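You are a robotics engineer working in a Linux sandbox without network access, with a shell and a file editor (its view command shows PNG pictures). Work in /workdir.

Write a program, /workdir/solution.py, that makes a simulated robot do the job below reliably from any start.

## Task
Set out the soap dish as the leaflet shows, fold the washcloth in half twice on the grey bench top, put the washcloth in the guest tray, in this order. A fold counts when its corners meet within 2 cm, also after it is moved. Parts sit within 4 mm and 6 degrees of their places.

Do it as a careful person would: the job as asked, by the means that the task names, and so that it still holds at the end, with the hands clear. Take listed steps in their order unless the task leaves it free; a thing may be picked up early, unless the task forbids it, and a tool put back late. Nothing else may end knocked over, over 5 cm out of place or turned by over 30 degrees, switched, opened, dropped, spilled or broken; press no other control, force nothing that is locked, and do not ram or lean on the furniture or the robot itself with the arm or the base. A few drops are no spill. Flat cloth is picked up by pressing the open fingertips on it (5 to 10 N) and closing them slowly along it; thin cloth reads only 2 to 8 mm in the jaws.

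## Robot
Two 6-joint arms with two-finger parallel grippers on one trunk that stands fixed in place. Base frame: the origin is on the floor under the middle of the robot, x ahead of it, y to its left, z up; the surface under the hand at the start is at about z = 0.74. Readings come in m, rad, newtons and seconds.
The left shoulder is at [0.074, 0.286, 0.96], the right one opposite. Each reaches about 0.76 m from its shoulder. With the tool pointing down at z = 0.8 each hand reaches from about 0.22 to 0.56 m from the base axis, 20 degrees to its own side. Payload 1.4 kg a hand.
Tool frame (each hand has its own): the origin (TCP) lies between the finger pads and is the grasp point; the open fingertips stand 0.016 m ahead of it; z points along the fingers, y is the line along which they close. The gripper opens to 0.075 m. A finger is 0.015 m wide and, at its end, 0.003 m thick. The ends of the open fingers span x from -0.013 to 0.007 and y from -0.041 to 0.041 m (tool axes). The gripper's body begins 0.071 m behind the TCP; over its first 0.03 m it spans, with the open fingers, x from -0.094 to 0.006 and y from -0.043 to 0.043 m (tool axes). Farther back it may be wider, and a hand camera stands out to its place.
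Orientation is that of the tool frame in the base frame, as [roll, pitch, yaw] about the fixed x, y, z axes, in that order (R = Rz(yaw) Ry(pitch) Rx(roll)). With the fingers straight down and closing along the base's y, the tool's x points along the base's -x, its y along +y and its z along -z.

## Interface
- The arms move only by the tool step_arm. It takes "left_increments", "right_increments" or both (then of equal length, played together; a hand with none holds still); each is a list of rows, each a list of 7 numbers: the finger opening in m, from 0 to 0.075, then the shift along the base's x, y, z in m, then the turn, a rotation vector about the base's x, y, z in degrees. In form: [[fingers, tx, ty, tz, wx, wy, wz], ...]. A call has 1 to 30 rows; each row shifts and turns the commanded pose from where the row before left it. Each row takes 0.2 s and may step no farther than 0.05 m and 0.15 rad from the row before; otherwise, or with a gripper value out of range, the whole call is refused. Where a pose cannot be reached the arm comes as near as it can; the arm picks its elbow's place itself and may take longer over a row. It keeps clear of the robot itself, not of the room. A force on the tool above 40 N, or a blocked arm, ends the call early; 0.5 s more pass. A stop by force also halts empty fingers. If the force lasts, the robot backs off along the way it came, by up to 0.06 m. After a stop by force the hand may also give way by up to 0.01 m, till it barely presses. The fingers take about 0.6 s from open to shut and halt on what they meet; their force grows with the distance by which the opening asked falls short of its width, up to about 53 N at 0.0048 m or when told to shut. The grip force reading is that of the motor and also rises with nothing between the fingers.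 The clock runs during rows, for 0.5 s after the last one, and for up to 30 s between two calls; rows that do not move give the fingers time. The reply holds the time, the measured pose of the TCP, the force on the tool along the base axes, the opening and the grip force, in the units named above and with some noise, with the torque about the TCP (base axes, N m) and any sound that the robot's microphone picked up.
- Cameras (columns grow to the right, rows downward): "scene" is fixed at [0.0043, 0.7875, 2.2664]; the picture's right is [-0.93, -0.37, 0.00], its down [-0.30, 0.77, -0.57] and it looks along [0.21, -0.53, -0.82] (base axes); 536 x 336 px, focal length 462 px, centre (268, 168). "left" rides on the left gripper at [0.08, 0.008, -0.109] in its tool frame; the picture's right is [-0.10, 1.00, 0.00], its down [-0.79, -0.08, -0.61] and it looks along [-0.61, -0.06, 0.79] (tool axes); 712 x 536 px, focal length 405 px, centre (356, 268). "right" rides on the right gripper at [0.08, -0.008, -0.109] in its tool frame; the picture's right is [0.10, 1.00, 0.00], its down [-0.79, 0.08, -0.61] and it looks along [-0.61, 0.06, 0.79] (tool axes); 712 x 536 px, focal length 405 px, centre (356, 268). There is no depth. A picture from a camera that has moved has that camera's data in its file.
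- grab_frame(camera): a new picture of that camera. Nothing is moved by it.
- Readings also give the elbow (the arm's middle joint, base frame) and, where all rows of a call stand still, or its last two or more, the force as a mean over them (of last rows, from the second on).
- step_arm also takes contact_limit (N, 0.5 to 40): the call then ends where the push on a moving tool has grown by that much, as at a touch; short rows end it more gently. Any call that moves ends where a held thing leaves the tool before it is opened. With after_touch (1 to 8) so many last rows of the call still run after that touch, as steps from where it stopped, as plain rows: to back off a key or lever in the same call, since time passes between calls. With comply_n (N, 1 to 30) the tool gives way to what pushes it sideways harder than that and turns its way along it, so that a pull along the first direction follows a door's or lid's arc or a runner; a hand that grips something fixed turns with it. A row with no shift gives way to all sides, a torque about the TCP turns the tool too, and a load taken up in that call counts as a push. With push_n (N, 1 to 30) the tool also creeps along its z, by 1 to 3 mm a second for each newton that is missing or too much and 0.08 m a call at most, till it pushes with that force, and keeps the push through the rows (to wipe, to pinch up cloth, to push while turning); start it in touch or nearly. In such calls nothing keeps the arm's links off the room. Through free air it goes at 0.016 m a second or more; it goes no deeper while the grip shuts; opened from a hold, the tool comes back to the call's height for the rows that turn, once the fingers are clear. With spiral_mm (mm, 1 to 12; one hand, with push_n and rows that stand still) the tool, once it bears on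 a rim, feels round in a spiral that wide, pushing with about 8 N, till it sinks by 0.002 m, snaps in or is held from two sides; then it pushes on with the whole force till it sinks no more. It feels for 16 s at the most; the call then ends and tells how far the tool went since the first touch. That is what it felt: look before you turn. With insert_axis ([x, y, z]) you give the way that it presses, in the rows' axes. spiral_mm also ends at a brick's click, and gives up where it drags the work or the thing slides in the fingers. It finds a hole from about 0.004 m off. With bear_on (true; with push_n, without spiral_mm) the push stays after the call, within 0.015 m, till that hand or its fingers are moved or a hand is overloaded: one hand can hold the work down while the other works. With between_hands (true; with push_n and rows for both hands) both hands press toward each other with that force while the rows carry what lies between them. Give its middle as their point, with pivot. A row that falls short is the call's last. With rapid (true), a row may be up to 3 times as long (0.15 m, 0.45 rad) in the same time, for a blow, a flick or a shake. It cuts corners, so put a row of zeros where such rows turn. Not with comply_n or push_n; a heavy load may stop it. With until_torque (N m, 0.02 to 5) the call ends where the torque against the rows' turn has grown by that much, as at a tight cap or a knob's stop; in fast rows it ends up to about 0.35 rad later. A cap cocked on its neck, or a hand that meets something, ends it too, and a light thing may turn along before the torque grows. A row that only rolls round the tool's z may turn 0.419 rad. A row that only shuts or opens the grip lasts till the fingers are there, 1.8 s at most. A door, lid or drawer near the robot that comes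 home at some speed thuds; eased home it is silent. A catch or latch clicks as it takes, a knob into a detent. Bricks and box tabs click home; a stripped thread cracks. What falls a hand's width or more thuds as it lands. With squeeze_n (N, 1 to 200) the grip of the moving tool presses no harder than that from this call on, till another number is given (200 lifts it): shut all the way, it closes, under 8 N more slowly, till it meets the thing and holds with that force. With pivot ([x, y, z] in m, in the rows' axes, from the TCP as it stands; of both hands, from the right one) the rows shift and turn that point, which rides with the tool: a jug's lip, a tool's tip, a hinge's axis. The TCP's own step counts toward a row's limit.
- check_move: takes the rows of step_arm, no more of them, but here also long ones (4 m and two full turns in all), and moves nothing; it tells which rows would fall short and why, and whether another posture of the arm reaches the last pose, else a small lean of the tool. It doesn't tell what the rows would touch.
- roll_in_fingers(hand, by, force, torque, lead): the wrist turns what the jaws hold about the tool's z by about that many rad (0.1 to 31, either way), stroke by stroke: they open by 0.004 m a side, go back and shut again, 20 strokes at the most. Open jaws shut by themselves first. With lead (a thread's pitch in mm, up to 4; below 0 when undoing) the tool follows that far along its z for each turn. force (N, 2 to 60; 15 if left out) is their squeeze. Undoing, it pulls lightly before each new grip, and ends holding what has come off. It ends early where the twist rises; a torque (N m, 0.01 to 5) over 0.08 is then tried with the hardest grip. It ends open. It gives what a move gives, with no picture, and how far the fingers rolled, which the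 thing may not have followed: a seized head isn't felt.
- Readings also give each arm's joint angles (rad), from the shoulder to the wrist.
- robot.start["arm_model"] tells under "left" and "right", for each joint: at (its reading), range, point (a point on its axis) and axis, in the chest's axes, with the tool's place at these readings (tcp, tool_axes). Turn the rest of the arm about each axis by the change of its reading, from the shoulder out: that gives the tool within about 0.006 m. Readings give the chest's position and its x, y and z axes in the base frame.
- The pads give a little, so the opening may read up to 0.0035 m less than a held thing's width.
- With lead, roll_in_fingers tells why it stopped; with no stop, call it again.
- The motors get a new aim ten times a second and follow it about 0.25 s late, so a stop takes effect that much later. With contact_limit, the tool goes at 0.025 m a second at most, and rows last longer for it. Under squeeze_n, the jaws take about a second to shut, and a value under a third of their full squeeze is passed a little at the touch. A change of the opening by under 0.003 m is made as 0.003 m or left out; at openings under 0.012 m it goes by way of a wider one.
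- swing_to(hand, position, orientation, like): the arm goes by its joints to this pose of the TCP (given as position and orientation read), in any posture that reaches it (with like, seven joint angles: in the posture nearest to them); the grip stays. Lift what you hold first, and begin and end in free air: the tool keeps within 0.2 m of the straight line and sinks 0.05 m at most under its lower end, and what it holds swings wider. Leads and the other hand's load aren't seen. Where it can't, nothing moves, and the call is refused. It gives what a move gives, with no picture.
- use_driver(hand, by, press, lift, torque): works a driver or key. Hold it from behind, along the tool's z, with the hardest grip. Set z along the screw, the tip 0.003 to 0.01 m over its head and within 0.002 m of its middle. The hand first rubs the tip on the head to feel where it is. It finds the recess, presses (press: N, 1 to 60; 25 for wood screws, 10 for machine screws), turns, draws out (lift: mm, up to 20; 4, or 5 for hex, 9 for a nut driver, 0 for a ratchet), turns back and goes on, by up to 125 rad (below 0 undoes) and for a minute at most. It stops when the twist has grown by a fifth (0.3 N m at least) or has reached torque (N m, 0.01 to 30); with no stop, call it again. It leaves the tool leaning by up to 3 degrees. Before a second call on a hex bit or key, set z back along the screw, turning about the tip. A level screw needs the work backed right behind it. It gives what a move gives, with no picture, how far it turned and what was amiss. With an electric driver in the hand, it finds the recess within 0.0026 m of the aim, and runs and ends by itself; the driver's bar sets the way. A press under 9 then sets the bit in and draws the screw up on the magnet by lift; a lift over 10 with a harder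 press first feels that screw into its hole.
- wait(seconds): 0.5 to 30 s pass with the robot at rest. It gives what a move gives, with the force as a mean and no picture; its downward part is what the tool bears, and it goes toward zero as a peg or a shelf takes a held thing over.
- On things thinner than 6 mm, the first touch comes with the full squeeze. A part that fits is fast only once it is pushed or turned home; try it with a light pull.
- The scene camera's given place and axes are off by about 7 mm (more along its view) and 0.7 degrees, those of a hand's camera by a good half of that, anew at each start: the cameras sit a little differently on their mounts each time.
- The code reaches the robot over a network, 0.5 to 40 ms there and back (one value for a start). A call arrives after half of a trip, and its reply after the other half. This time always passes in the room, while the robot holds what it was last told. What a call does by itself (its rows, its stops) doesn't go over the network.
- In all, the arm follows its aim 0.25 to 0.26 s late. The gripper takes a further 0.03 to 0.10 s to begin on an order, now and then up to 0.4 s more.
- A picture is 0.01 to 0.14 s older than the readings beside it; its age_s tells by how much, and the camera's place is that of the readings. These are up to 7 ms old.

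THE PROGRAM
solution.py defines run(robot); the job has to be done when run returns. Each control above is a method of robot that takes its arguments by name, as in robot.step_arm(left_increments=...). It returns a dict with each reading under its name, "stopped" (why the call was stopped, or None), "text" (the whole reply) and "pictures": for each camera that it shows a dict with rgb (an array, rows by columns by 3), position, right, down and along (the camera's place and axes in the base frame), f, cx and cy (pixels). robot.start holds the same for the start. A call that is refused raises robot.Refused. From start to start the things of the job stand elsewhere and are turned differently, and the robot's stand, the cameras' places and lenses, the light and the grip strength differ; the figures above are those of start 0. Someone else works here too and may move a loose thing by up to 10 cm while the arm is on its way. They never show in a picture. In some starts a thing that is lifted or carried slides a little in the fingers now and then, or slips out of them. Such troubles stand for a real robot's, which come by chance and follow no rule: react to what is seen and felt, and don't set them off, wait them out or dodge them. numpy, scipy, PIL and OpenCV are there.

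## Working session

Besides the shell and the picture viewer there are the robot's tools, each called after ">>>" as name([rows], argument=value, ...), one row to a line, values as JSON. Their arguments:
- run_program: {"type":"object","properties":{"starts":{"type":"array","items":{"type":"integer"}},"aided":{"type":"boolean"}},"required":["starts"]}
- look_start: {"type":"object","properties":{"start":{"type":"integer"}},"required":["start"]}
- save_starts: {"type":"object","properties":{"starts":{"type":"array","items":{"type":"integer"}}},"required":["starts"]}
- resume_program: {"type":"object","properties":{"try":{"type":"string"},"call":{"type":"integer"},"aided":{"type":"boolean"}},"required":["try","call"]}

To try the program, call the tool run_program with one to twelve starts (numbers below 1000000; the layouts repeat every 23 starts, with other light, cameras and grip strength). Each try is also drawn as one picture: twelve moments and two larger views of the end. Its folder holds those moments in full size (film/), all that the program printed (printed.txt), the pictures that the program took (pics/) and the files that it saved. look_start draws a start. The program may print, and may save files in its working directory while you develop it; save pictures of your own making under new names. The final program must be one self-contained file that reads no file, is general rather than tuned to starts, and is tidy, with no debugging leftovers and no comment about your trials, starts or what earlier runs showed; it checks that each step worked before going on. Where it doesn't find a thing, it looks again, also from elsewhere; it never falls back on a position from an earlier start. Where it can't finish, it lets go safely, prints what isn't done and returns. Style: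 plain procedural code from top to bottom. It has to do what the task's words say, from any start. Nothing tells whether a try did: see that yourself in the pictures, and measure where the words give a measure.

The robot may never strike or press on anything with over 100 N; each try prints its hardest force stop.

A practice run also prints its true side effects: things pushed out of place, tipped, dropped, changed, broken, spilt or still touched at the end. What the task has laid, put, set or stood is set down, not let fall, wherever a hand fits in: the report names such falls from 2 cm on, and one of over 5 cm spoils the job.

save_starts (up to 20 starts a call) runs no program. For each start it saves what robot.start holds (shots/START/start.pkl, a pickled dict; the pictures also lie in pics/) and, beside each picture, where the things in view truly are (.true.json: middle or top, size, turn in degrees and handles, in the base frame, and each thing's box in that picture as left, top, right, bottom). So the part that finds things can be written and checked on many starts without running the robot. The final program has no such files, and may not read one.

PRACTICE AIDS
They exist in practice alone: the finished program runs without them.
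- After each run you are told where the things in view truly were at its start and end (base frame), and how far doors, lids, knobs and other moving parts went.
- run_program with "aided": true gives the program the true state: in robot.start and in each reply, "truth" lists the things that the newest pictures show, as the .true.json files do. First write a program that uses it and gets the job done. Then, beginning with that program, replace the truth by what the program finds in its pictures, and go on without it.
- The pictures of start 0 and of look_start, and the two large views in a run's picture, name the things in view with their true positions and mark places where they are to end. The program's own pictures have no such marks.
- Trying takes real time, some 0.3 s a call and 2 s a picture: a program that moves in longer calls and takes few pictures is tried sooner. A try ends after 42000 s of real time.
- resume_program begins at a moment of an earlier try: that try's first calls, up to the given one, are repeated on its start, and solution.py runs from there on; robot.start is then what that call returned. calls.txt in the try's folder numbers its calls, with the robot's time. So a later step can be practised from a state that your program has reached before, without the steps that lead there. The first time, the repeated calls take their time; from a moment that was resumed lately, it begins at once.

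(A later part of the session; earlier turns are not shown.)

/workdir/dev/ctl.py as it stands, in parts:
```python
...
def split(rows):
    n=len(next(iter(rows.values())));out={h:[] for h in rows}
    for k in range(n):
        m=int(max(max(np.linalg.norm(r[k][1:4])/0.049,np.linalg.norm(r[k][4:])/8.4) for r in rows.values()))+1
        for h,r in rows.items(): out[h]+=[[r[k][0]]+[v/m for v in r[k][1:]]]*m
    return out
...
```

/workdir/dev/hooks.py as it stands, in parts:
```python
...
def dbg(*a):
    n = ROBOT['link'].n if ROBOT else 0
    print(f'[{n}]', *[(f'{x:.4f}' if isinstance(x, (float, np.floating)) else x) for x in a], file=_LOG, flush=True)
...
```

```bash
cd /workdir; cat > dev/sp.py <<'E'
import sys, re, ast, glob
import numpy as np
run = sys.argv[1]
for d in sorted(glob.glob(f'/workdir/runs/{run}_start*'), key=lambda s: int(s.split('start')[-1])):
    if len(sys.argv) > 2 and d.split('start')[-1] not in sys.argv[2:]: continue
    print('=====', d.split('/')[-1])
    line = ''
    for l in open(d + '/dbg.txt'):
        l = l.replace('np.float64', '')
        n = l.split(']')[0][1:]
        if ' pairs ' in l:
            m = re.search(r'pairs \[\((\S+), (\[.*?\]), (\[.*?\]), (-?1)\)', l)
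            line = f'[{n}] ' + (f"way {m.group(4):>2} " if m else 'none ')
        elif 'left the tool' in l: line += 'x'
        elif '] closed' in l: line += ' ' + ''.join(f'{a}{float(b):.1f}' for a, b in re.findall(r'(\w): along.*? w (\S+)', l))
        elif '] corner ' in l and ('False' in l[-10:] or 'None' in l[-10:]): line += ' NOCORNER'
        elif '] stretch' in l: st = l.split()[2]
        elif 'CLOTH hanging' in l:
            c = np.array(ast.literal_eval(re.search(r'\[\[.*?\]\]', l).group(0)))
            top = sorted(np.argsort(-c[:, 2])[:2]); line += f" st {locals().get('st')} hang {top[0]}{top[1]} z{c[:, 2].tolist()}"
        elif 'CLOTH look' in l:
            m = re.search(r'd03 (\d+) d12 (\d+) d01 (\d+) d23 (\d+).*open (\S+) top (\S+)', l)
            line += f" -> {m.group(3)} {m.group(2)} {m.group(4)} {m.group(1)} open {float(m.group(5)):.2f} top {float(m.group(6))*1000:.0f}"
        elif '] BOX' in l:
            m = re.search(r'BOX (\S+).*size (\[.*?\]) stray (\d+) gaps (\[.*?\]).*\]\] (\S+)', l)
            if m: print(line, f"| B{m.group(1)} {m.group(2)} s{m.group(3)} g{max(map(float, m.group(4)[1:-1].split())):.0f} a{m.group(5)[:4]}".replace('.]', ']').replace('. ', ' '))
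            else: print(line, l[:60].strip())
            line = '   '
E
python3 dev/sp.py 031 | cut -c1-190
```

```text
===== 031_start23
 -> 110 239 207 144 open 0.43 top 54 | B0 [213 163] s33 g38 a0.44
[363] way -1  l0.0x l3.7x l5.1x -> 110 239 214 157 open 0.44 top 55 | B0 [212 169] s34 g39 a0.45
[407] way  1  l6.5 r7.1 st 0.1660 hang 13 z[121, 282, 115, 279] -> 254 249 275 252 open 0.49 top 46 | B0 [177 236] s41 g48 a0.52
[462] way -1  l4.1 r5.1 st 0.1300 hang 23 z[64, 46, 273, 261] -> 279 271 267 222 open 0.96 top 25 | B0 [264 272] s11 g7 a0.97
[515] way -1  l6.8 r5.1 st 0.1180 hang 23 z[67, 72, 277, 258] -> 279 268 270 204 open 0.88 top 25 | B0 [246 268] s17 g9 a0.90
[563] way  1  l4.8 r5.1 st 0.1240 hang 01 z[284, 291, 67, 52] -> 274 271 279 267 open 0.98 top 12 | B0 [271 274] s5 g4 a1.00
    l5.4r5.8 st 0.1240 hang 13 z[6, 7, 7, 9] -> 279 11 279 9 open 0.51 top 30 | B1 [139 280] s8 g8 a0.52
    -> 8 10 22 13 open 0.26 top 38 | B2 [141 137] s5 g7 a0.25
    r7.8 | Btray [142 146] s10 g11 awell
    r7.5 st 0.1240 hang 23 z[108, 70, 219, 301] -> 80 183 25 213 open 0.41 top 37 | B0 [242 124] s25 g14 a0.41
[776] way  1  l5.8 NOCORNER -> 64 174 25 197 open 0.40 top 38 | B0 [129 229] s22 g18 a0.41
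===== 031_start24
 -> 110 239 207 144 open 0.43 top 54 | B0 [174 110] s23 g16 a0.24
[563] way -1  l0.0x l0.0 l4.2x -> 110 239 217 150 open 0.43 top 54 | B0 [109 129] s6 g75 a0.13
[623] none  l6.3 st 0.1240 hang 12 z[153, 283, 227, 135] -> 182 76 232 85 open 0.38 top 40 | B0 [127 128] s23 g39 a0.18
[669] none  NOCORNER -> 182 76 232 85 open 0.38 top 40 | B0 [159 114] s26 g11 a0.23
[699] way  1  l3.9 NOCORNER -> 215 65 245 84 open 0.39 top 38 | B0 [110 133] s20 g10 a0.20
[748] none  l3.3 st 0.1240 hang 03 z[216, 184, 158, 205] -> 148 88 84 145 open 0.36 top 45 | B0 [127  62] s23 g16 a0.10
[796] way -1  l6.0 r49.2 st 0.1240 hang 01 z[111, 285, 88, 11] -> 51 161 61 168 open 0.42 top 38 [847] BOX 0 None None
    -> 51 161 61 168 open 0.42 top 38 [864] BOX 0 None None
    -> 51 161 61 168 open 0.42 top 38 [873] BOX 0 None None
    -> 51 161 61 168 open 0.42 top 38 | B0 [153 127] s13 g50 a0.23
===== 031_start25
 -> 110 239 207 144 open 0.43 top 54 | B0 [211 162] s32 g37 a0.43
[364] way -1  l0.0x l3.8x l3.5x -> 109 239 215 155 open 0.44 top 54 | B0 [213 168] s41 g47 a0.44
[405] way  1 x l4.3x l4.6x l4.6x -> 110 238 213 165 open 0.44 top 55 | B0 [217 168] s38 g41 a0.44
[449] way -1  l4.1 r3.8 st 0.1240 hang 12 z[150, 221, 270, 56] -> 71 246 276 159 open 0.63 top 41 | B0 [196 219] s46 g21 a0.63
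[495] way -1 x l4.9 r3.5x st 0.1240 hang 23 z[59, 157, 318, 183] -> 126 269 234 136 open 0.44 top 34 | B0 [283 113] s41 g38 a0.43
[547] way -1  l4.9 r0.0 r3.8 r3.2 st 0.1300 hang 12 z[67, 256, 250, 63] -> 276 219 257 277 open 0.91 top 23 | B0 [256 269] s16 g10 a0.93
[618] way  1 x l4.3x l4.6x l4.9x -> 278 241 262 272 open 0.92 top 23 | B0 [256 272] s21 g12 a0.94
[664] way  1  l4.9x l4.6xx l3.8 r4.6 st 0.1240 hang 03 z[287, 47, 52, 285] -> 272 277 267 270 open 0.98 top 12 | B0 [276 274] s6 g6 a1.01
    l4.3r6.1 st 0.1240 hang 03 z[10, 5, 6, 14] -> 12 270 8 275 open 0.51 top 23 | B1 [139 278] s7 g8 a0.52
    -> 13 23 13 14 open 0.27 top 42 | B2 [140 140] s5 g6 a0.26
===== 031_start27
 -> 112 246 196 134 open 0.44 top 51 | B0 [162 208] s27 g20 a0.46
[317] way -1  l4.9x l4.5x l5.0x -> 112 246 221 129 open 0.45 top 51 | B0 [205 177] s28 g34 a0.47
[362] way -1  l0.0 l4.9x l5.4 r5.0 st 0.1240 hang 13 z[48, 162, 160, 271] -> 210 78 261 272 open 0.67 top 30 | B0 [185 245] s51 g25 a0.67
[427] way -1  l4.9x l4.7 r4.1 st 0.1240 hang 13 z[89, 181, 148, 267] -> 168 34 254 266 open 0.56 top 39 | B0 [199 206] s30 g30 a0.56
[488] way  1  l4.1x r7.7 st 0.1480 hang 02 z[277, 219, 221, 84] -> 263 109 274 269 open 0.73 top 35 | B0 [222 265] s24 g18 a0.76
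[543] way -1  l4.1x l0.0 l5.2x -> 261 107 269 268 open 0.74 top 34 | B0 [225 266] s25 g20 a0.76
[584] way -1  l4.5 r4.9x st 0.1480 hang 01 z[343, 144, 28, 143] -> 272 125 174 224 open 0.49 top 29 | B0 [277 147] s43 g24 a0.50
[637] way -1  l4.1x r5.9 st 0.1420 hang 01 z[281, 242, 141, 83] -> 267 107 263 245 open 0.70 top 33 | B0 [205 266] s46 g28 a0.72
[690] way  1  l4.9 r5.0 st 0.1180 hang 23 z[45, 56, 286, 280] -> 280 267 269 275 open 0.98 top 9 | B0 [274 274] s6 g5 a1.01
    l5.8r5.2 st 0.1180 hang 12 z[3, 7, 6, 3] -> 279 9 279 8 open 0.50 top 24 | B1 [139 281] s7 g3 a0.52
===== 031_start29
 -> 109 237 202 139 open 0.44 top 54 | B0 [212 157] s25 g22 a0.44
[346] way -1  l3.5x l5.3x r4.4x r5.7 st 0.1180 hang 23 z[3, 94, 346, 113] -> 204 210 194 217 open 0.57 top 26 | B0 [286 138] s23 g29 a0.55
[428] way -1  l4.6 r6.2 st 0.1180 hang 23 z[156, 74, 274, 180] -> 277 244 250 106 open 0.70 top 35 | B0 [197 261] s38 g17 a0.71
[472] way  1  l5.3 r4.6 st 0.1300 hang 01 z[287, 275, 55, 63] -> 271 276 280 248 open 0.94 top 28 | B0 [267 273] s7 g7 a0.98
   x l5.3r4.8 st 0.1300 hang 23 z[3, 7, 13, 11] -> 279 21 278 17 open 0.53 top 16 | B1 [140 281] s5 g6 a0.53
    -> 276 22 278 17 open 0.54 top 16 | B2 [138 280] s10 g5 a0.52
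    -> 276 22 277 15 open 0.54 top 16 | B2 [138 279] s11 g5 a0.52
    -> 277 22 277 17 open 0.54 top 16 | B2 [138 280] s11 g5 a0.52
[690] way -1 xx l5.1 r4.8 st 0.1132 hang 01 z[235, 199, 145, 130] -> 267 18 279 65 open 0.51 top 37 | B0 [138 278] s8 g9 a0.51
[751] way  1  l4.6xx l4.6x l4.1 r3.7 st 0.1120 hang 12 z[279, 284, 287, 278] -> 266 13 268 56 open 0.50 top 36 | B0 [140 263] s11 g14 a0.49
===== 031_start30
x -> 110 239 208 145 open 0.43 top 54 | B0 [209 162] s32 g37 a0.43
[371] way -1  l4.2x l3.9x l4.6x -> 110 239 220 161 open 0.45 top 54 | B0 [203 180] s39 g45 a0.45
[427] way  1  l0.0 l3.4 r2.9 st 0.1660 hang 13 z[115, 270, 120, 291] -> 260 256 270 259 open 0.48 top 25 | B0 [163 222] s31 g37 a0.48
[499] way -1  l5.0 NOCORNER -> 256 257 221 219 open 0.43 top 40 | B0 [138 236] s18 g22 a0.44
[538] way -1  l7.6 r4.3 st 0.1240 hang 02 z[276, 265, 286, 48] -> 258 260 261 262 open 0.46 top 33 | B0 [167 212] s31 g20 a0.49
[596] way -1  l7.4 r6.2 st 0.1420 hang 12 z[177, 270, 190, 163] -> 249 233 124 106 open 0.31 top 37 | B0 [ 90 249] s42 g29 a0.31
[654] way -1  l5.6 NOCORNER -> 264 246 111 95 open 0.34 top 39 | B0 [ 90 266] s42 g15 a0.34
[696] way -1  l9.0 r6.0 st 0.1420 hang 13 z[185, 265, 190, 207] -> 251 239 120 105 open 0.32 top 37 | B0 [101 254] s38 g38 a0.31
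[746] way -1  l7.8 NOCORNER -> 232 223 119 104 open 0.32 top 47 | B0 [103 231] s33 g21 a0.33
===== 031_start31
xxx -> 110 239 208 145 open 0.43 top 54 | B0 [208 165] s30 g34 a0.44
[439] way -1  l0.0x l3.6x l4.1x -> 110 239 219 152 open 0.44 top 54 | B0 [203 175] s35 g39 a0.44
[484] way  1  l5.0 r6.7 st 0.1660 hang 13 z[107, 272, 124, 292] -> 260 254 260 273 open 0.49 top 31 | B0 [188 212] s18 g28 a0.52
[538] way -1  l4.1 r5.0 st 0.1240 hang 23 z[62, 53, 277, 282] -> 279 276 256 260 open 0.94 top 30 | B0 [265 266] s37 g8 a0.96
[592] way  1  l4.3 r7.4 st 0.1300 hang 01 z[288, 274, 46, 37] -> 274 266 278 273 open 1.00 top 9 | B0 [274 277] s5 g6 a1.02
    l5.5r3.6 st 0.1300 hang 01 z[6, 11, 5, 4] -> 276 9 279 7 open 0.51 top 25 | B1 [141 280] s7 g8 a0.52
    -> 25 9 27 13 open 0.25 top 36 | B2 [138 136] s6 g9 a0.25
    r4.3 | Btray [182 148] s31 g40 awell
    | Btray [173 147] s29 g29 awell
    | Btray [173 147] s28 g35 awell
    r0.0 r0.0 r0.0 -> 96 18 99 12 open 0.31 top 42 [859] BOX 0 None None
    -> 96 18 99 12 open 0.31 top 42 | B0 [169 131] s27 g37 a0.30
[876] none  r2.9 st 0.1300 hang 03 z[230, 55, 81, 267] -> 233 25 161 65 open 0.42 top 34 | B0 [253 136] s27 g43 a0.42
===== 031_start34
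 -> 110 239 207 144 open 0.43 top 54 | B0 [211 160] s27 g27 a0.43
[290] way -1  l0.0x l3.6x l4.3x -> 110 239 218 151 open 0.44 top 54 | B0 [207 170] s31 g31 a0.44
[337] way  1  l4.3x l4.8x l0.0x -> 110 239 220 156 open 0.44 top 55 | B0 [207 174] s33 g32 a0.45
[382] way -1  l4.9 r8.1 st 0.1300 hang 12 z[161, 229, 276, 70] -> 85 217 276 154 open 0.58 top 53 | B0 [202 201] s28 g19 a0.57
[430] way  1  l4.5 NOCORNER -> 97 229 169 146 open 0.52 top 38 | B0 [170 226] s14 g14 a0.52
[464] way -1  l4.5x r6.2 st 0.1300 hang 01 z[234, 264, 129, 114] -> 48 37 121 91 open 0.28 top 56 | B0 [105 194] s20 g17 a0.28
[511] way -1  l4.1x l0.0 l0.0x -> 46 36 120 90 open 0.28 top 43 | B0 [100 192] s22 g18 a0.27
[558] way -1  l7.3 r7.4 st 0.1028 hang 03 z[237, 199, 114, 223] -> 138 191 76 97 open 0.40 top 38 | B0 [131 216] s22 g23 a0.38
[612] way -1 x l7.1 NOCORNER -> 151 190 76 68 open 0.40 top 46 | B0 [133 205] s26 g11 a0.39
[649] way -1  l8.5 NOCORNER -> 165 190 78 47 open 0.39 top 57 | B0 [140 200] s23 g11 a0.39
[683] way  1  l6.4 r6.4 st 0.1309 hang 12 z[190, 235, 283, 55] -> 145 257 266 130 open 0.67 top 33 | B0 [235 219] s25 g24 a0.69
===== 031_start35
x -> 108 238 210 135 open 0.44 top 49 | B0 [210 165] s19 g21 a0.45
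[335] way -1  l0.0x l0.0x l0.0 -> 108 239 223 140 open 0.45 top 49 | B0 [209 174] s23 g25 a0.47
[383] way  1  l7.2x r6.1 st 0.1660 hang 13 z[124, 275, 125, 274] -> 250 260 262 270 open 0.47 top 29 | B0 [278 134] s21 g24 a0.50
[450] way -1 x l5.4 r4.8 st 0.1180 hang 23 z[56, 64, 268, 276] -> 278 276 247 263 open 0.92 top 33 | B0 [265 262] s22 g10 a0.94
[500] way  1  l4.8 r8.2 st 0.1300 hang 01 z[288, 283, 56, 37] -> 275 269 279 275 open 0.99 top 8 | B0 [272 277] s5 g6 a1.01
    l4.5r4.3 st 0.1300 hang 01 z[8, 16, 6, 7] -> 276 6 278 9 open 0.52 top 14 | B1 [140 280] s4 g3 a0.53
    -> 276 6 278 13 open 0.52 top 13 | B2 [138 277] s11 g4 a0.51
    -> 276 6 278 13 open 0.51 top 13 | B2 [138 274] s13 g5 a0.51
[651] way -1  l8.6 r4.2 st 0.1144 hang 03 z[218, 188, 133, 212] -> 275 10 278 9 open 0.50 top 19 | B0 [139 276] s8 g10 a0.51
[698] way  1  l6.6 r2.2 st 0.1240 hang 01 z[286, 295, 43, 64] -> 271 269 280 268 open 0.98 top 10 | B0 [270 273] s4 g3 a0.99
    l6.6r4.2 st 0.1240 hang 13 z[8, 14, 4, 9] -> 278 9 279 9 open 0.51 top 24 | B1 [138 279] s3 g4 a0.52
    -> 277 8 279 15 open 0.51 top 23 | B2 [137 277] s8 g5 a0.51
===== 031_start38
 -> 110 239 207 144 open 0.43 top 54 | B0 [209 165] s30 g34 a0.44
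[501] way -1  l0.0x l0.0x l0.0x -> 110 239 218 151 open 0.44 top 54 | B0 [206 172] s33 g38 a0.45
[544] way  1  l4.8x r6.2 st 0.1540 hang 13 z[192, 274, 122, 290] -> 157 258 254 254 open 0.52 top 49 | B0 [182 228] s24 g21 a0.57
[600] way -1  l8.9 r4.9 st 0.1102 hang 23 z[52, 39, 274, 282] -> 278 277 256 264 open 0.94 top 24 | B0 [267 269] s19 g6 a0.97
[652] way  1  l4.9 r0.0x r4.1x r3.0 st 0.1240 hang 01 z[290, 293, 41, 52] -> 273 271 279 267 open 0.98 top 10 | B0 [272 275] s4 g4 a1.01
    l5.2r4.7 st 0.1240 hang 12 z[3, 7, 5, 3] -> 278 9 280 8 open 0.51 top 27 | B1 [138 281] s11 g3 a0.52
[773] way  1  l5.5 r5.6 st 0.1240 hang 01 z[278, 293, 37, 60] -> 271 272 280 263 open 0.97 top 16 | B0 [267 274] s8 g4 a0.99
    l4.2r4.9 st 0.1240 hang 13 z[8, 11, 4, 13] -> 278 10 278 9 open 0.50 top 24 | B1 [138 280] s8 g4 a0.52
    -> 6 10 23 15 open 0.26 top 35 | B2 [144 139] s6 g9 a0.26
===== 031_start40
xxxx -> 115 235 197 147 open 0.41 top 54 | B0 [221 144] s15 g28 a0.41
[818] way -1  l0.0x l2.2x l3.0x -> 115 235 208 156 open 0.42 top 54 | B0 [217 143] s25 g19 a0.42
[875] way -1  l3.5x l3.5x l4.3x r4.5 st 0.1240 hang 12 z[98, 236, 271, 100] -> 151 111 199 128 open 0.46 top 30 | B0 [143 257] s38 g23 a0.45
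[942] way -1  l5.3 r5.0x r4.0x r4.0 st 0.1480 hang 23 z[149, 109, 269, 189] -> 277 195 223 133 open 0.70 top 32 | B0 [194 275] s26 g18 a0.71
[1015] way -1  l6.3 r4.7 st 0.1420 hang 02 z[186, 143, 211, 166] -> 274 132 266 68 open 0.63 top 25 | B0 [168 273] s24 g22 a0.63
[1068] way  1  l5.3 r4.5x r4.5 st 0.1240 hang 01 z[292, 292, 25, 70] -> 275 277 279 260 open 0.99 top 13 | B0 [274 275] s4 g5 a1.01
===== 031_start45
 -> 110 239 208 145 open 0.43 top 54 | B0 [207 167] s29 g33 a0.44
[326] way -1  l4.4x l4.8x r4.8 st 0.1240 hang 12 z[14, 144, 339, 130] -> 151 212 248 109 open 0.38 top 31 | B0 [256 142] s36 g29 a0.37
[390] way -1  l0.0x l0.0x l4.4 r6.8 st 0.1147 hang 23 z[21, 116, 271, 279] -> 274 253 252 276 open 0.92 top 28 | B0 [263 266] s16 g13 a0.94
[471] way -1  l4.8x l5.2x l4.0x -> 274 270 268 267 open 0.97 top 12 | B0 [271 272] s6 g6 a0.99
    l4.0r7.6 st 0.1147 hang 01 z[14, 15, 10, 3] -> 276 16 279 13 open 0.53 top 21 | B1 [139 286] s8 g8 a0.53
    -> 276 15 278 13 open 0.52 top 21 | B2 [136 285] s6 g8 a0.52
    -> 276 15 278 13 open 0.52 top 21 | B2 [136 285] s6 g8 a0.52
    -> 276 15 278 13 open 0.52 top 21 | B2 [136 285] s7 g7 a0.52
[695] way -1  l3.6 NOCORNER -> 152 18 270 118 open 0.49 top 37 | B0 [140 262] s9 g12 a0.49
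[739] way -1  l4.0 r7.2 st 0.1300 hang 12 z[234, 278, 276, 132] -> 260 19 262 54 open 0.45 top 41 | B0 [133 261] s13 g10 a0.45
[795] way  1  l4.8 r3.6 st 0.1300 hang 12 z[226, 290, 290, 268] -> 240 32 272 97 open 0.54 top 39 | B0 [148 259] s21 g7 a0.53
```

```bash
cd /workdir; cat src/10_arm.py
```

```text
"""Sets out the soap dish, folds the washcloth in half twice and lays it in the guest tray.

The arms' readings are some degrees off, so both arms are first calibrated on pictures of the
tray. Every thing is then measured again from close by before it is taken or set down, and each
step is checked in a new picture. Lengths are in m, angles in rad, places in the base frame.
"""
from itertools import permutations

import cv2
import numpy as np
from scipy import ndimage
from scipy.optimize import least_squares
from scipy.spatial.transform import Rotation

HANDS = ("left", "right")
OTHER = {"left": "right", "right": "left"}
BENCH_Z = 0.74
UP = np.array([0.0, 0.0, 1.0])
DEG = np.pi / 180

ROBOT = {}    # the link to the robot and its last reply
ARM = {}      # by hand: model, calibration and state of the command
THINGS = {}   # by name: where the thing was last measured
MARKS = {}    # by name: the things that haven't been moved since, as landmarks
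SIGHTS = []   # measurements of landmarks, for the calibration
BENCH = {}    # the bench top's front and left edges
ASKEW = {}    # by name: how a seated part lies off its place, in the tray's axes


# ------------------------------------------------------------------ geometry

def turn(vector):
    return cv2.Rodrigues(np.asarray(vector, float))[0]


def turn_of(matrix):
    return Rotation.from_matrix(matrix).as_rotvec()


def yaw_matrix(yaw):
    return turn([0, 0, yaw])


def yaw_of(matrix):
    return np.arctan2(matrix[1, 0], matrix[0, 0])


def wrap(angle, period=2 * np.pi):
    return (angle + period / 2) % period - period / 2


def unit(vector):
    return vector / (np.linalg.norm(vector, axis=-1, keepdims=True) + 1e-12)


def heading(yaw):
    return np.array([np.cos(yaw), np.sin(yaw), 0.0])


def compose(a, b):
    """Poses are pairs of a position and a rotation matrix."""
    return a[0] + a[1] @ b[0], a[1] @ b[1]


def inverse(a):
    return -a[1].T @ a[0], a[1].T


def flat_pose(x, y, z, yaw):
    return np.array([x, y, z], float), yaw_matrix(yaw)


def apart(a, b, lever=0.06):
    """The distance of two poses, with their turn counted at this lever."""
    return np.linalg.norm(np.r_[a[0] - b[0], lever * turn_of(a[1] @ b[1].T)])


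def raised(pose, height):
    return pose[0] + height * UP, pose[1]


def tipped(pose, way, tilt):
    """The fingertips' pose with the fingers tipped so that they point along way."""
    return pose[0], turn(np.cross(way, UP) * tilt) @ pose[1]


# ------------------------------------------------------------------ the arms

JOINTS = [0, 1, 3, 4, 5, 6]
UPRIGHT = np.array([0, 0, 1, 1, 1, 0]) * np.pi / 2
DOWN = np.diag([-1.0, 1.0, -1.0])
TIP = np.array([-0.001, 0.0, 0.016])   # between the fingertips, in the tool frame
OPEN = 0.075
FRICTION = np.array([0.0055, 0.021, 0.016, 0.010, 0.009, 0.010])   # how far a joint trails
STIFFNESS = np.array([80.0, 80.0, 80.0, 10.0, 10.0, 10.0])         # of the joints, in N m/rad

# Spread of an arm's errors: joint zeros, shift and tilt of its base, shift and turn of its hand, sag.
ERROR_SPREAD = np.r_[np.array([1, 1.5, 1.5, 3, 3, 3]) * DEG, [0.008] * 3, [0.6 * DEG] * 2,
                     [0.003] * 3, [1.5 * DEG] * 3, [0.02] * 2]


def tool_axes(yaw, lean=0.0, side=0.0):
    """Fingers down and closing across the heading yaw; lean tips them towards that heading."""
    return yaw_matrix(yaw) @ turn([side, 0, 0]) @ turn([0, -lean, 0]) @ DOWN


def chain(hand, q):
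    """The model's TCP pose at these joint angles, with a point and the axis of each joint."""
    arm = ARM[hand]
    pose, points, axes = (np.zeros(3), np.eye(3)), [], []
    for point, axis, angle in zip(arm["point"], arm["axis"], q - arm["at"]):
        points.append(pose[0] + pose[1] @ point)
        axes.append(pose[1] @ axis)
        step = turn(axis * angle)
        pose = compose(pose, (point - step @ point, step))
    return compose(pose, arm["tcp"]), np.array(points), np.array(axes)


def model_joints(hand, positions, axes):
    """Joint angles that give these TCP poses in the model; a stretched arm where too far."""
    tcp, points, joint_axes = ARM[hand]["upright"]
    wrist = np.array([points[3, 0], points[3, 1], points[4, 2]])
    fore = points[3] - points[2]
    upper, lower = np.linalg.norm(points[2] - points[1]), np.linalg.norm(fore)
    w = positions + axes @ (DOWN.T @ (wrist - tcp[0])) - np.r_[points[0, :2], points[1, 2]]
    swing = np.arctan2(w[:, 1], w[:, 0])
    local = Rotation.from_rotvec(np.outer(-swing, UP)).as_matrix() @ axes @ DOWN.T
    pitch = np.arctan2(local[:, 0, 2], local[:, 2, 2])
    tilt = -np.arcsin(np.clip(local[:, 1, 2], -1, 1))
    roll = np.arctan2(local[:, 1, 0], local[:, 1, 1])
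    drop = points[3, 2] - wrist[2]
    out = np.hypot(w[:, 0], w[:, 1]) - (points[1, 0] - points[0, 0]) + drop * np.sin(pitch)
    high = w[:, 2] + drop * np.cos(pitch)
    bend = np.arccos(np.clip((out ** 2 + high ** 2 - upper ** 2 - lower ** 2) / (2 * upper * lower), -1, 1))
    shoulder = np.arctan2(out, high) - np.arctan2(lower * np.sin(bend), upper + lower * np.cos(bend))
    elbow = bend - np.arctan2(fore[0], fore[2])
    return UPRIGHT + np.c_[swing * np.sign(joint_axes[0, 2]), shoulder, elbow, pitch - shoulder - elbow,
                           tilt * np.sign(joint_axes[4, 0]), roll * np.sign(joint_axes[5, 2])]


def sag_levers(q):
    """Rough level distance of the wrist from the shoulder and from the elbow."""
    fore = 0.25 * np.sin(q[..., 1] + q[..., 2] - 0.24)
    return np.stack([0.26 * np.sin(q[..., 1]) + fore - 0.35, fore - 0.2], -1)


def error_frames(hand):
    error, shoulder = ARM[hand]["error"], ARM[hand]["upright"][1][1]
    tilt = turn([error[9], error[10], 0])
    return (shoulder - tilt @ shoulder + error[6:9], tilt), (TIP + error[11:14], turn(error[14:17]))


def tip_pose(hand, q, with_twists=False):
    """Calibrated pose of the fingertips; on request also its twist for each of the arm's errors."""
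    error, levers = ARM[hand]["error"], sag_levers(q)
    base, mount = error_frames(hand)
    tcp, points, axes = chain(hand, q + error[:6] + np.r_[0, error[17:] * levers, 0, 0, 0])
    pose = compose(compose(base, tcp), mount)
    if not with_twists:
        return pose
    joints = np.c_[np.cross(axes, pose[0] - base[0] - points @ base[1].T), axes]
    level, none = np.eye(3)[:2], np.zeros((3, 3))
    return pose, np.r_[joints, np.c_[np.eye(3), none], np.c_[np.cross(level, pose[0] - points[1]), level],
                       np.c_[pose[1].T, none], np.c_[none, pose[1].T], joints[1:3] * levers[:, None]].T


def joints_for(hand, poses):
    """Joint readings that put the fingertips at these poses, and how much room the joints have left."""
    error = ARM[hand]["error"]
    base, mount = (inverse(frame) for frame in error_frames(hand))
    positions, axes = np.array([p[0] for p in poses]), np.array([p[1] for p in poses])
    q = model_joints(hand, (positions + axes @ mount[0]) @ base[1].T + base[0], base[1] @ axes @ mount[1])
    q -= error[:6]
    q[:, 1:3] -= error[17:] * sag_levers(q)
    low, high = ARM[hand]["range"].T
    return np.clip(q, low, high), np.minimum(q - low, high - q).min(1)


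def in_reach(hand, poses, room=0.03):
    return joints_for(hand, poses)[1].min() > room


def hand_pose(hand):
    return tip_pose(hand, ARM[hand]["q"])


def read_tcp(reply, hand):
    return (np.array(reply[hand + "_position"]),
            Rotation.from_euler("xyz", reply[hand + "_orientation"]).as_matrix())


def take_reading(reply):
    ROBOT["reply"] = reply
    for hand in HANDS:
        arm, (position, axes) = ARM[hand], read_tcp(reply, hand)
        q = model_joints(hand, position[None], axes[None])[0]
        arm.update(lead=arm["lead"] + arm.get("q", q) - q, q=q, width=reply[hand + "_grip_width"])


def camera_pose(picture):
    axes = np.array([picture["right"], picture["down"], picture["along"]], float).T
    return np.array(picture["position"], float), Rotation.from_matrix(axes).as_matrix()


def set_up(robot):
    ROBOT["link"] = robot
    for store in (THINGS, MARKS, SIGHTS, BENCH):
        store.clear()
    ASKEW.update({name: np.zeros(6) for name in PARTS})
    start = robot.start
    chest = np.array(start["chest position"])
    for hand in HANDS:
        model = start["arm_model"][hand]
        limits = np.array(model["range"])[JOINTS] + np.outer(FRICTION + 0.012, [1, -1])
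        limits[2, 0] = 0.55   # the elbow stays a little bent
        tips = compose(read_tcp(start, hand), (TIP, np.eye(3)))
        ARM[hand] = {
            "at": np.array(model["at"])[JOINTS], "range": limits,
            "point": np.array(model["point"])[JOINTS] + chest, "axis": unit(np.array(model["axis"])[JOINTS]),
            "tcp": (np.array(model["tcp"]) + chest, Rotation.from_matrix(np.array(model["tool_axes"]).T).as_matrix()),
            "camera": compose(inverse(tips), camera_pose(start["pictures"][hand])),
            "error": np.zeros(len(ERROR_SPREAD)), "grip": OPEN}
        forget_lead(hand)
        ARM[hand]["upright"] = chain(hand, UPRIGHT)
    take_reading(start)


# ------------------------------------------------------------------ moving

def forget_lead(hand):
    """After a stop the command stands about at the reading, until the joints show how they trail it."""
    ARM[hand].update(lead=np.zeros(6), bias=np.zeros(6), unsure=np.ones(6, bool))


def send(rows, **options):
    """Plays rows for one or both hands and tells whether they ran in full."""
    count = len(next(iter(rows.values())))
    for first in range(0, count, 30):
        lists = {hand + "_increments": np.asarray(part[first:first + 30], float).tolist()
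                 for hand, part in rows.items()}
        reply = ROBOT["link"].step_arm(**lists, **options)
        take_reading(reply)
        if reply["stopped"] or "out of reach" in reply["text"]:
            for hand in rows:
                forget_lead(hand)
            return False
    return True


def still_rows(openings):
    return [[opening, 0, 0, 0, 0, 0, 0] for opening in openings]


def rows_along(hand, commands):
    """Rows that take the hand's command through these joint angles."""
    arm = ARM[hand]
    poses = [chain(hand, q)[0] for q in [arm["q"] + arm["lead"], *commands]]
    return np.array([np.r_[arm["grip"], b[0] - a[0], turn_of(b[1] @ a[1].T) / DEG] for a, b in zip(poses, poses[1:])])


def send_commands(commands, rest=1, **options):
    rows = {hand: rows_along(hand, path) for hand, path in commands.items()}
    sizes = np.max([np.maximum(np.linalg.norm(r[:, 1:4], axis=1) / 0.049, np.linalg.norm(r[:, 4:], axis=1) / 8.4)
                    for r in rows.values()], axis=0)
    pieces = sizes.astype(int) + 1
    for hand, part in rows.items():
        part[:, 1:] /= pieces[:, None]
        rows[hand] = list(np.repeat(part, pieces, axis=0)) + still_rows([ARM[hand]["grip"]] * rest)
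    if not send(rows, **options):
        return False
    for hand, path in commands.items():
        ARM[hand]["lead"] = path[-1] - ARM[hand]["q"]
    return True


def follow(paths, touching=False, push=0.0, rest=1, **options):
    """Takes the joints along these paths. Each command leads its joint by what friction holds back,
    and by as much more as presses the fingertips down with the force push."""
    commands, ways, biases, before = {}, {}, {}, {hand: ARM[hand]["q"] for hand in paths}
    for hand, path in paths.items():
        aim, lead, way = ARM[hand]["q"], ARM[hand]["lead"] - ARM[hand]["bias"], np.zeros(6)
        biases[hand] = -push * tip_pose(hand, path[-1], True)[1][2, :6] / STIFFNESS
        commands[hand] = []
        for q in path:
            moves = abs(q - aim) > 0.0015
            way = np.where(moves, np.sign(q - aim), way)
            pull = np.clip(way * lead, 0.85 * FRICTION, 2.5 * FRICTION) if len(path) == 1 else FRICTION
            lead = np.where(moves, way * pull, lead)
            aim = np.where(moves, q, aim)
            commands[hand].append(aim + lead + biases[hand])
        ways[hand] = way
    if not send_commands(commands, rest, **options):
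        return False
    for hand in paths:
        arm = ARM[hand]
        arm["bias"] = biases[hand]
        if not touching and not push:
            gone = abs(arm["q"] - before[hand]) * (ways[hand] != 0)
            trust = (gone > 0.004) * np.where(arm["unsure"], 1.0, np.where(gone > 0.1, 0.6, 0.2))
            arm["lead"] += trust * (ways[hand] * FRICTION - arm["lead"])
            arm["unsure"] &= trust == 0
    return True


def eased(count):
    """Fractions of a move that starts briskly and ends gently."""
    share = np.arange(1, count + 1) / count
    return np.sin(share * np.pi / 2) if count > 2 else share


def between(a, b, share):
    return a[0] + share * (b[0] - a[0]), turn(share * turn_of(b[1] @ a[1].T)) @ a[1]


def move(targets, step=0.025, within=None, **options):
    """Moves the fingertips in straight lines; with within, goes on until they are that near."""
    starts = {hand: hand_pose(hand) for hand in targets}
    count = 1 + int(max(max(np.linalg.norm(pose[0] - starts[hand][0]) / step,
                            np.linalg.norm(turn_of(pose[1] @ starts[hand][1].T)) / 0.1)
                        for hand, pose in targets.items()))
    done = follow({hand: joints_for(hand, [between(starts[hand], pose, s) for s in eased(count)])[0]
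                   for hand, pose in targets.items()}, **options)
    for hand, pose in targets.items() if within else ():
        settle(hand, pose, within)
    return done


def miss(hand, pose):
    return apart(hand_pose(hand), pose)


def nudge(hand, point, shift, yaw=0.0):
    """Shifts a point that rides with the hand by a little, and turns it. The wrist sticks least, so it does
    the work; the shoulder joins in only to change the height."""
    pose, twists = tip_pose(hand, ARM[hand]["q"], True)
    speeds = np.r_[twists[:3, :6] + np.cross(twists[3:, :6].T, point - pose[0]).T, twists[5:, :6]]
    aims, joints = ([0, 1, 2, 3], [1, 3, 4, 5]) if shift[2] else ([0, 1, 3], [3, 4, 5])
    q, (low, high) = ARM[hand]["q"].copy(), ARM[hand]["range"].T
    q[joints] += np.linalg.solve(speeds[np.ix_(aims, joints)], np.r_[shift, yaw][aims])
    if (q < low - 0.005).any() or (q > high + 0.005).any():
        q = joints_for(hand, [(pose[0] + shift, yaw_matrix(yaw) @ pose[1])])[0][0]
    return follow({hand: [np.clip(q, low, high)]})


def settle(hand, pose, within):
    """Makes up for what the fingertips still miss of a pose near by, till they are about this near to it."""
    for slack in within * np.array([1, 1, 1, 1.3, 1.7, 2.5]):
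        now = hand_pose(hand)
        shift, twist = pose[0] - now[0], turn_of(pose[1] @ now[1].T)
        if np.linalg.norm(shift) > 0.016 or np.linalg.norm(twist[:2]) > 25 * slack:
            follow({hand: joints_for(hand, [pose])[0]})
        elif np.linalg.norm([*shift, 0.04 * twist[2]]) > slack:
            nudge(hand, now[0], shift * [1, 1, abs(shift[2]) > 0.7 * slack], twist[2])
        else:
            break


def press(hands, force):
    """Lowers the fingertips onto what is just beneath them, and presses with this force."""
    for _ in range(5):
        before = {hand: hand_pose(hand) for hand in hands}
        follow({hand: joints_for(hand, [raised(before[hand], -0.001)])[0] for hand in hands}, push=force, rest=0)
        if all(before[hand][0][2] - hand_pose(hand)[0][2] < 0.0015 for hand in hands):
            break


def travel(hand, pose, height=0.0):
    """Goes to a pose by the joints; on the way the fingertips keep above height and both ends."""
    for _ in range(3):
        now, width = hand_pose(hand), ARM[hand]["width"]
        far = np.linalg.norm((pose[0] - now[0])[:2]) > 0.03 or np.linalg.norm(turn_of(pose[1] @ now[1].T)) > 0.4
        floor = max(min(now[0][2], pose[0][2]), height if far else 0.0)
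        stops = [ARM[hand]["q"]] + [lifted_joints(hand, end, floor) for end in (now, pose)]
        stops.append(joints_for(hand, [pose])[0][0])
        path = []
        for leg, (a, b) in enumerate(zip(stops, stops[1:])):
            size = np.max(abs(b - a) / [0.08, 0.08, 0.1, 0.12, 0.12, 0.13])
            for share in eased(int(size * 1.3) + 2) if size > 0.02 else ():
                q = a + share * (b - a)
                path.append(lifted_joints(hand, tip_pose(hand, q), floor) if leg == 1 else q)
        if not path or follow({hand: path}, rest=2):
            return True
        if ARM[hand]["grip"] == 0 and ARM[hand]["width"] < 0.7 * width:
            break   # what it held is gone
    return False


def lifted_joints(hand, pose, floor=0.0):
    """Joint angles for this pose, raised to floor if lower. The tool tips outwards to spare the arm,
    and stays short of a place that is too far even so."""
    position = np.r_[pose[0][:2], max(pose[0][2], floor)]
    away, tips = unit((position - ARM[hand]["point"][0]) * [1, 1, 0]), np.arange(0, 1.2, 0.01)
    axes = Rotation.from_rotvec(np.outer(tips, np.cross(away, UP))).as_matrix() @ pose[1]
    for short in np.arange(0, 0.3, 0.01):
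        q, room = joints_for(hand, [(position - short * away, tool) for tool in axes])
        stretched = q[:, 2] <= ARM[hand]["range"][2, 0]
        if not stretched.all():
            break
    return q[np.argmin(tips + 20 * np.maximum(-room, 0) + np.maximum(0.85 - q[:, 2], 0) + 100 * stretched)]


def set_grip(hand, opening, rows=4, **options):
    ARM[hand]["grip"] = opening
    return any(send({hand: still_rows([opening] * rows)}, **options) for _ in range(3))


def back_off(hand, height=0.05):
    move({hand: tip_pose(hand, lifted_joints(hand, raised(hand_pose(hand), height)))}, 0.012)


def park(hand):
    """Takes the arm out to its own side, clear of the other one."""
    yaw = (0.35 if hand == "left" else -0.35)
    pose = np.r_[ARM[hand]["point"][0][:2], 0.98] + 0.22 * heading(yaw), tool_axes(yaw, 5 * DEG)
    if np.linalg.norm(hand_pose(hand)[0] - pose[0]) > 0.04:
        travel(hand, pose, 0.87)
```

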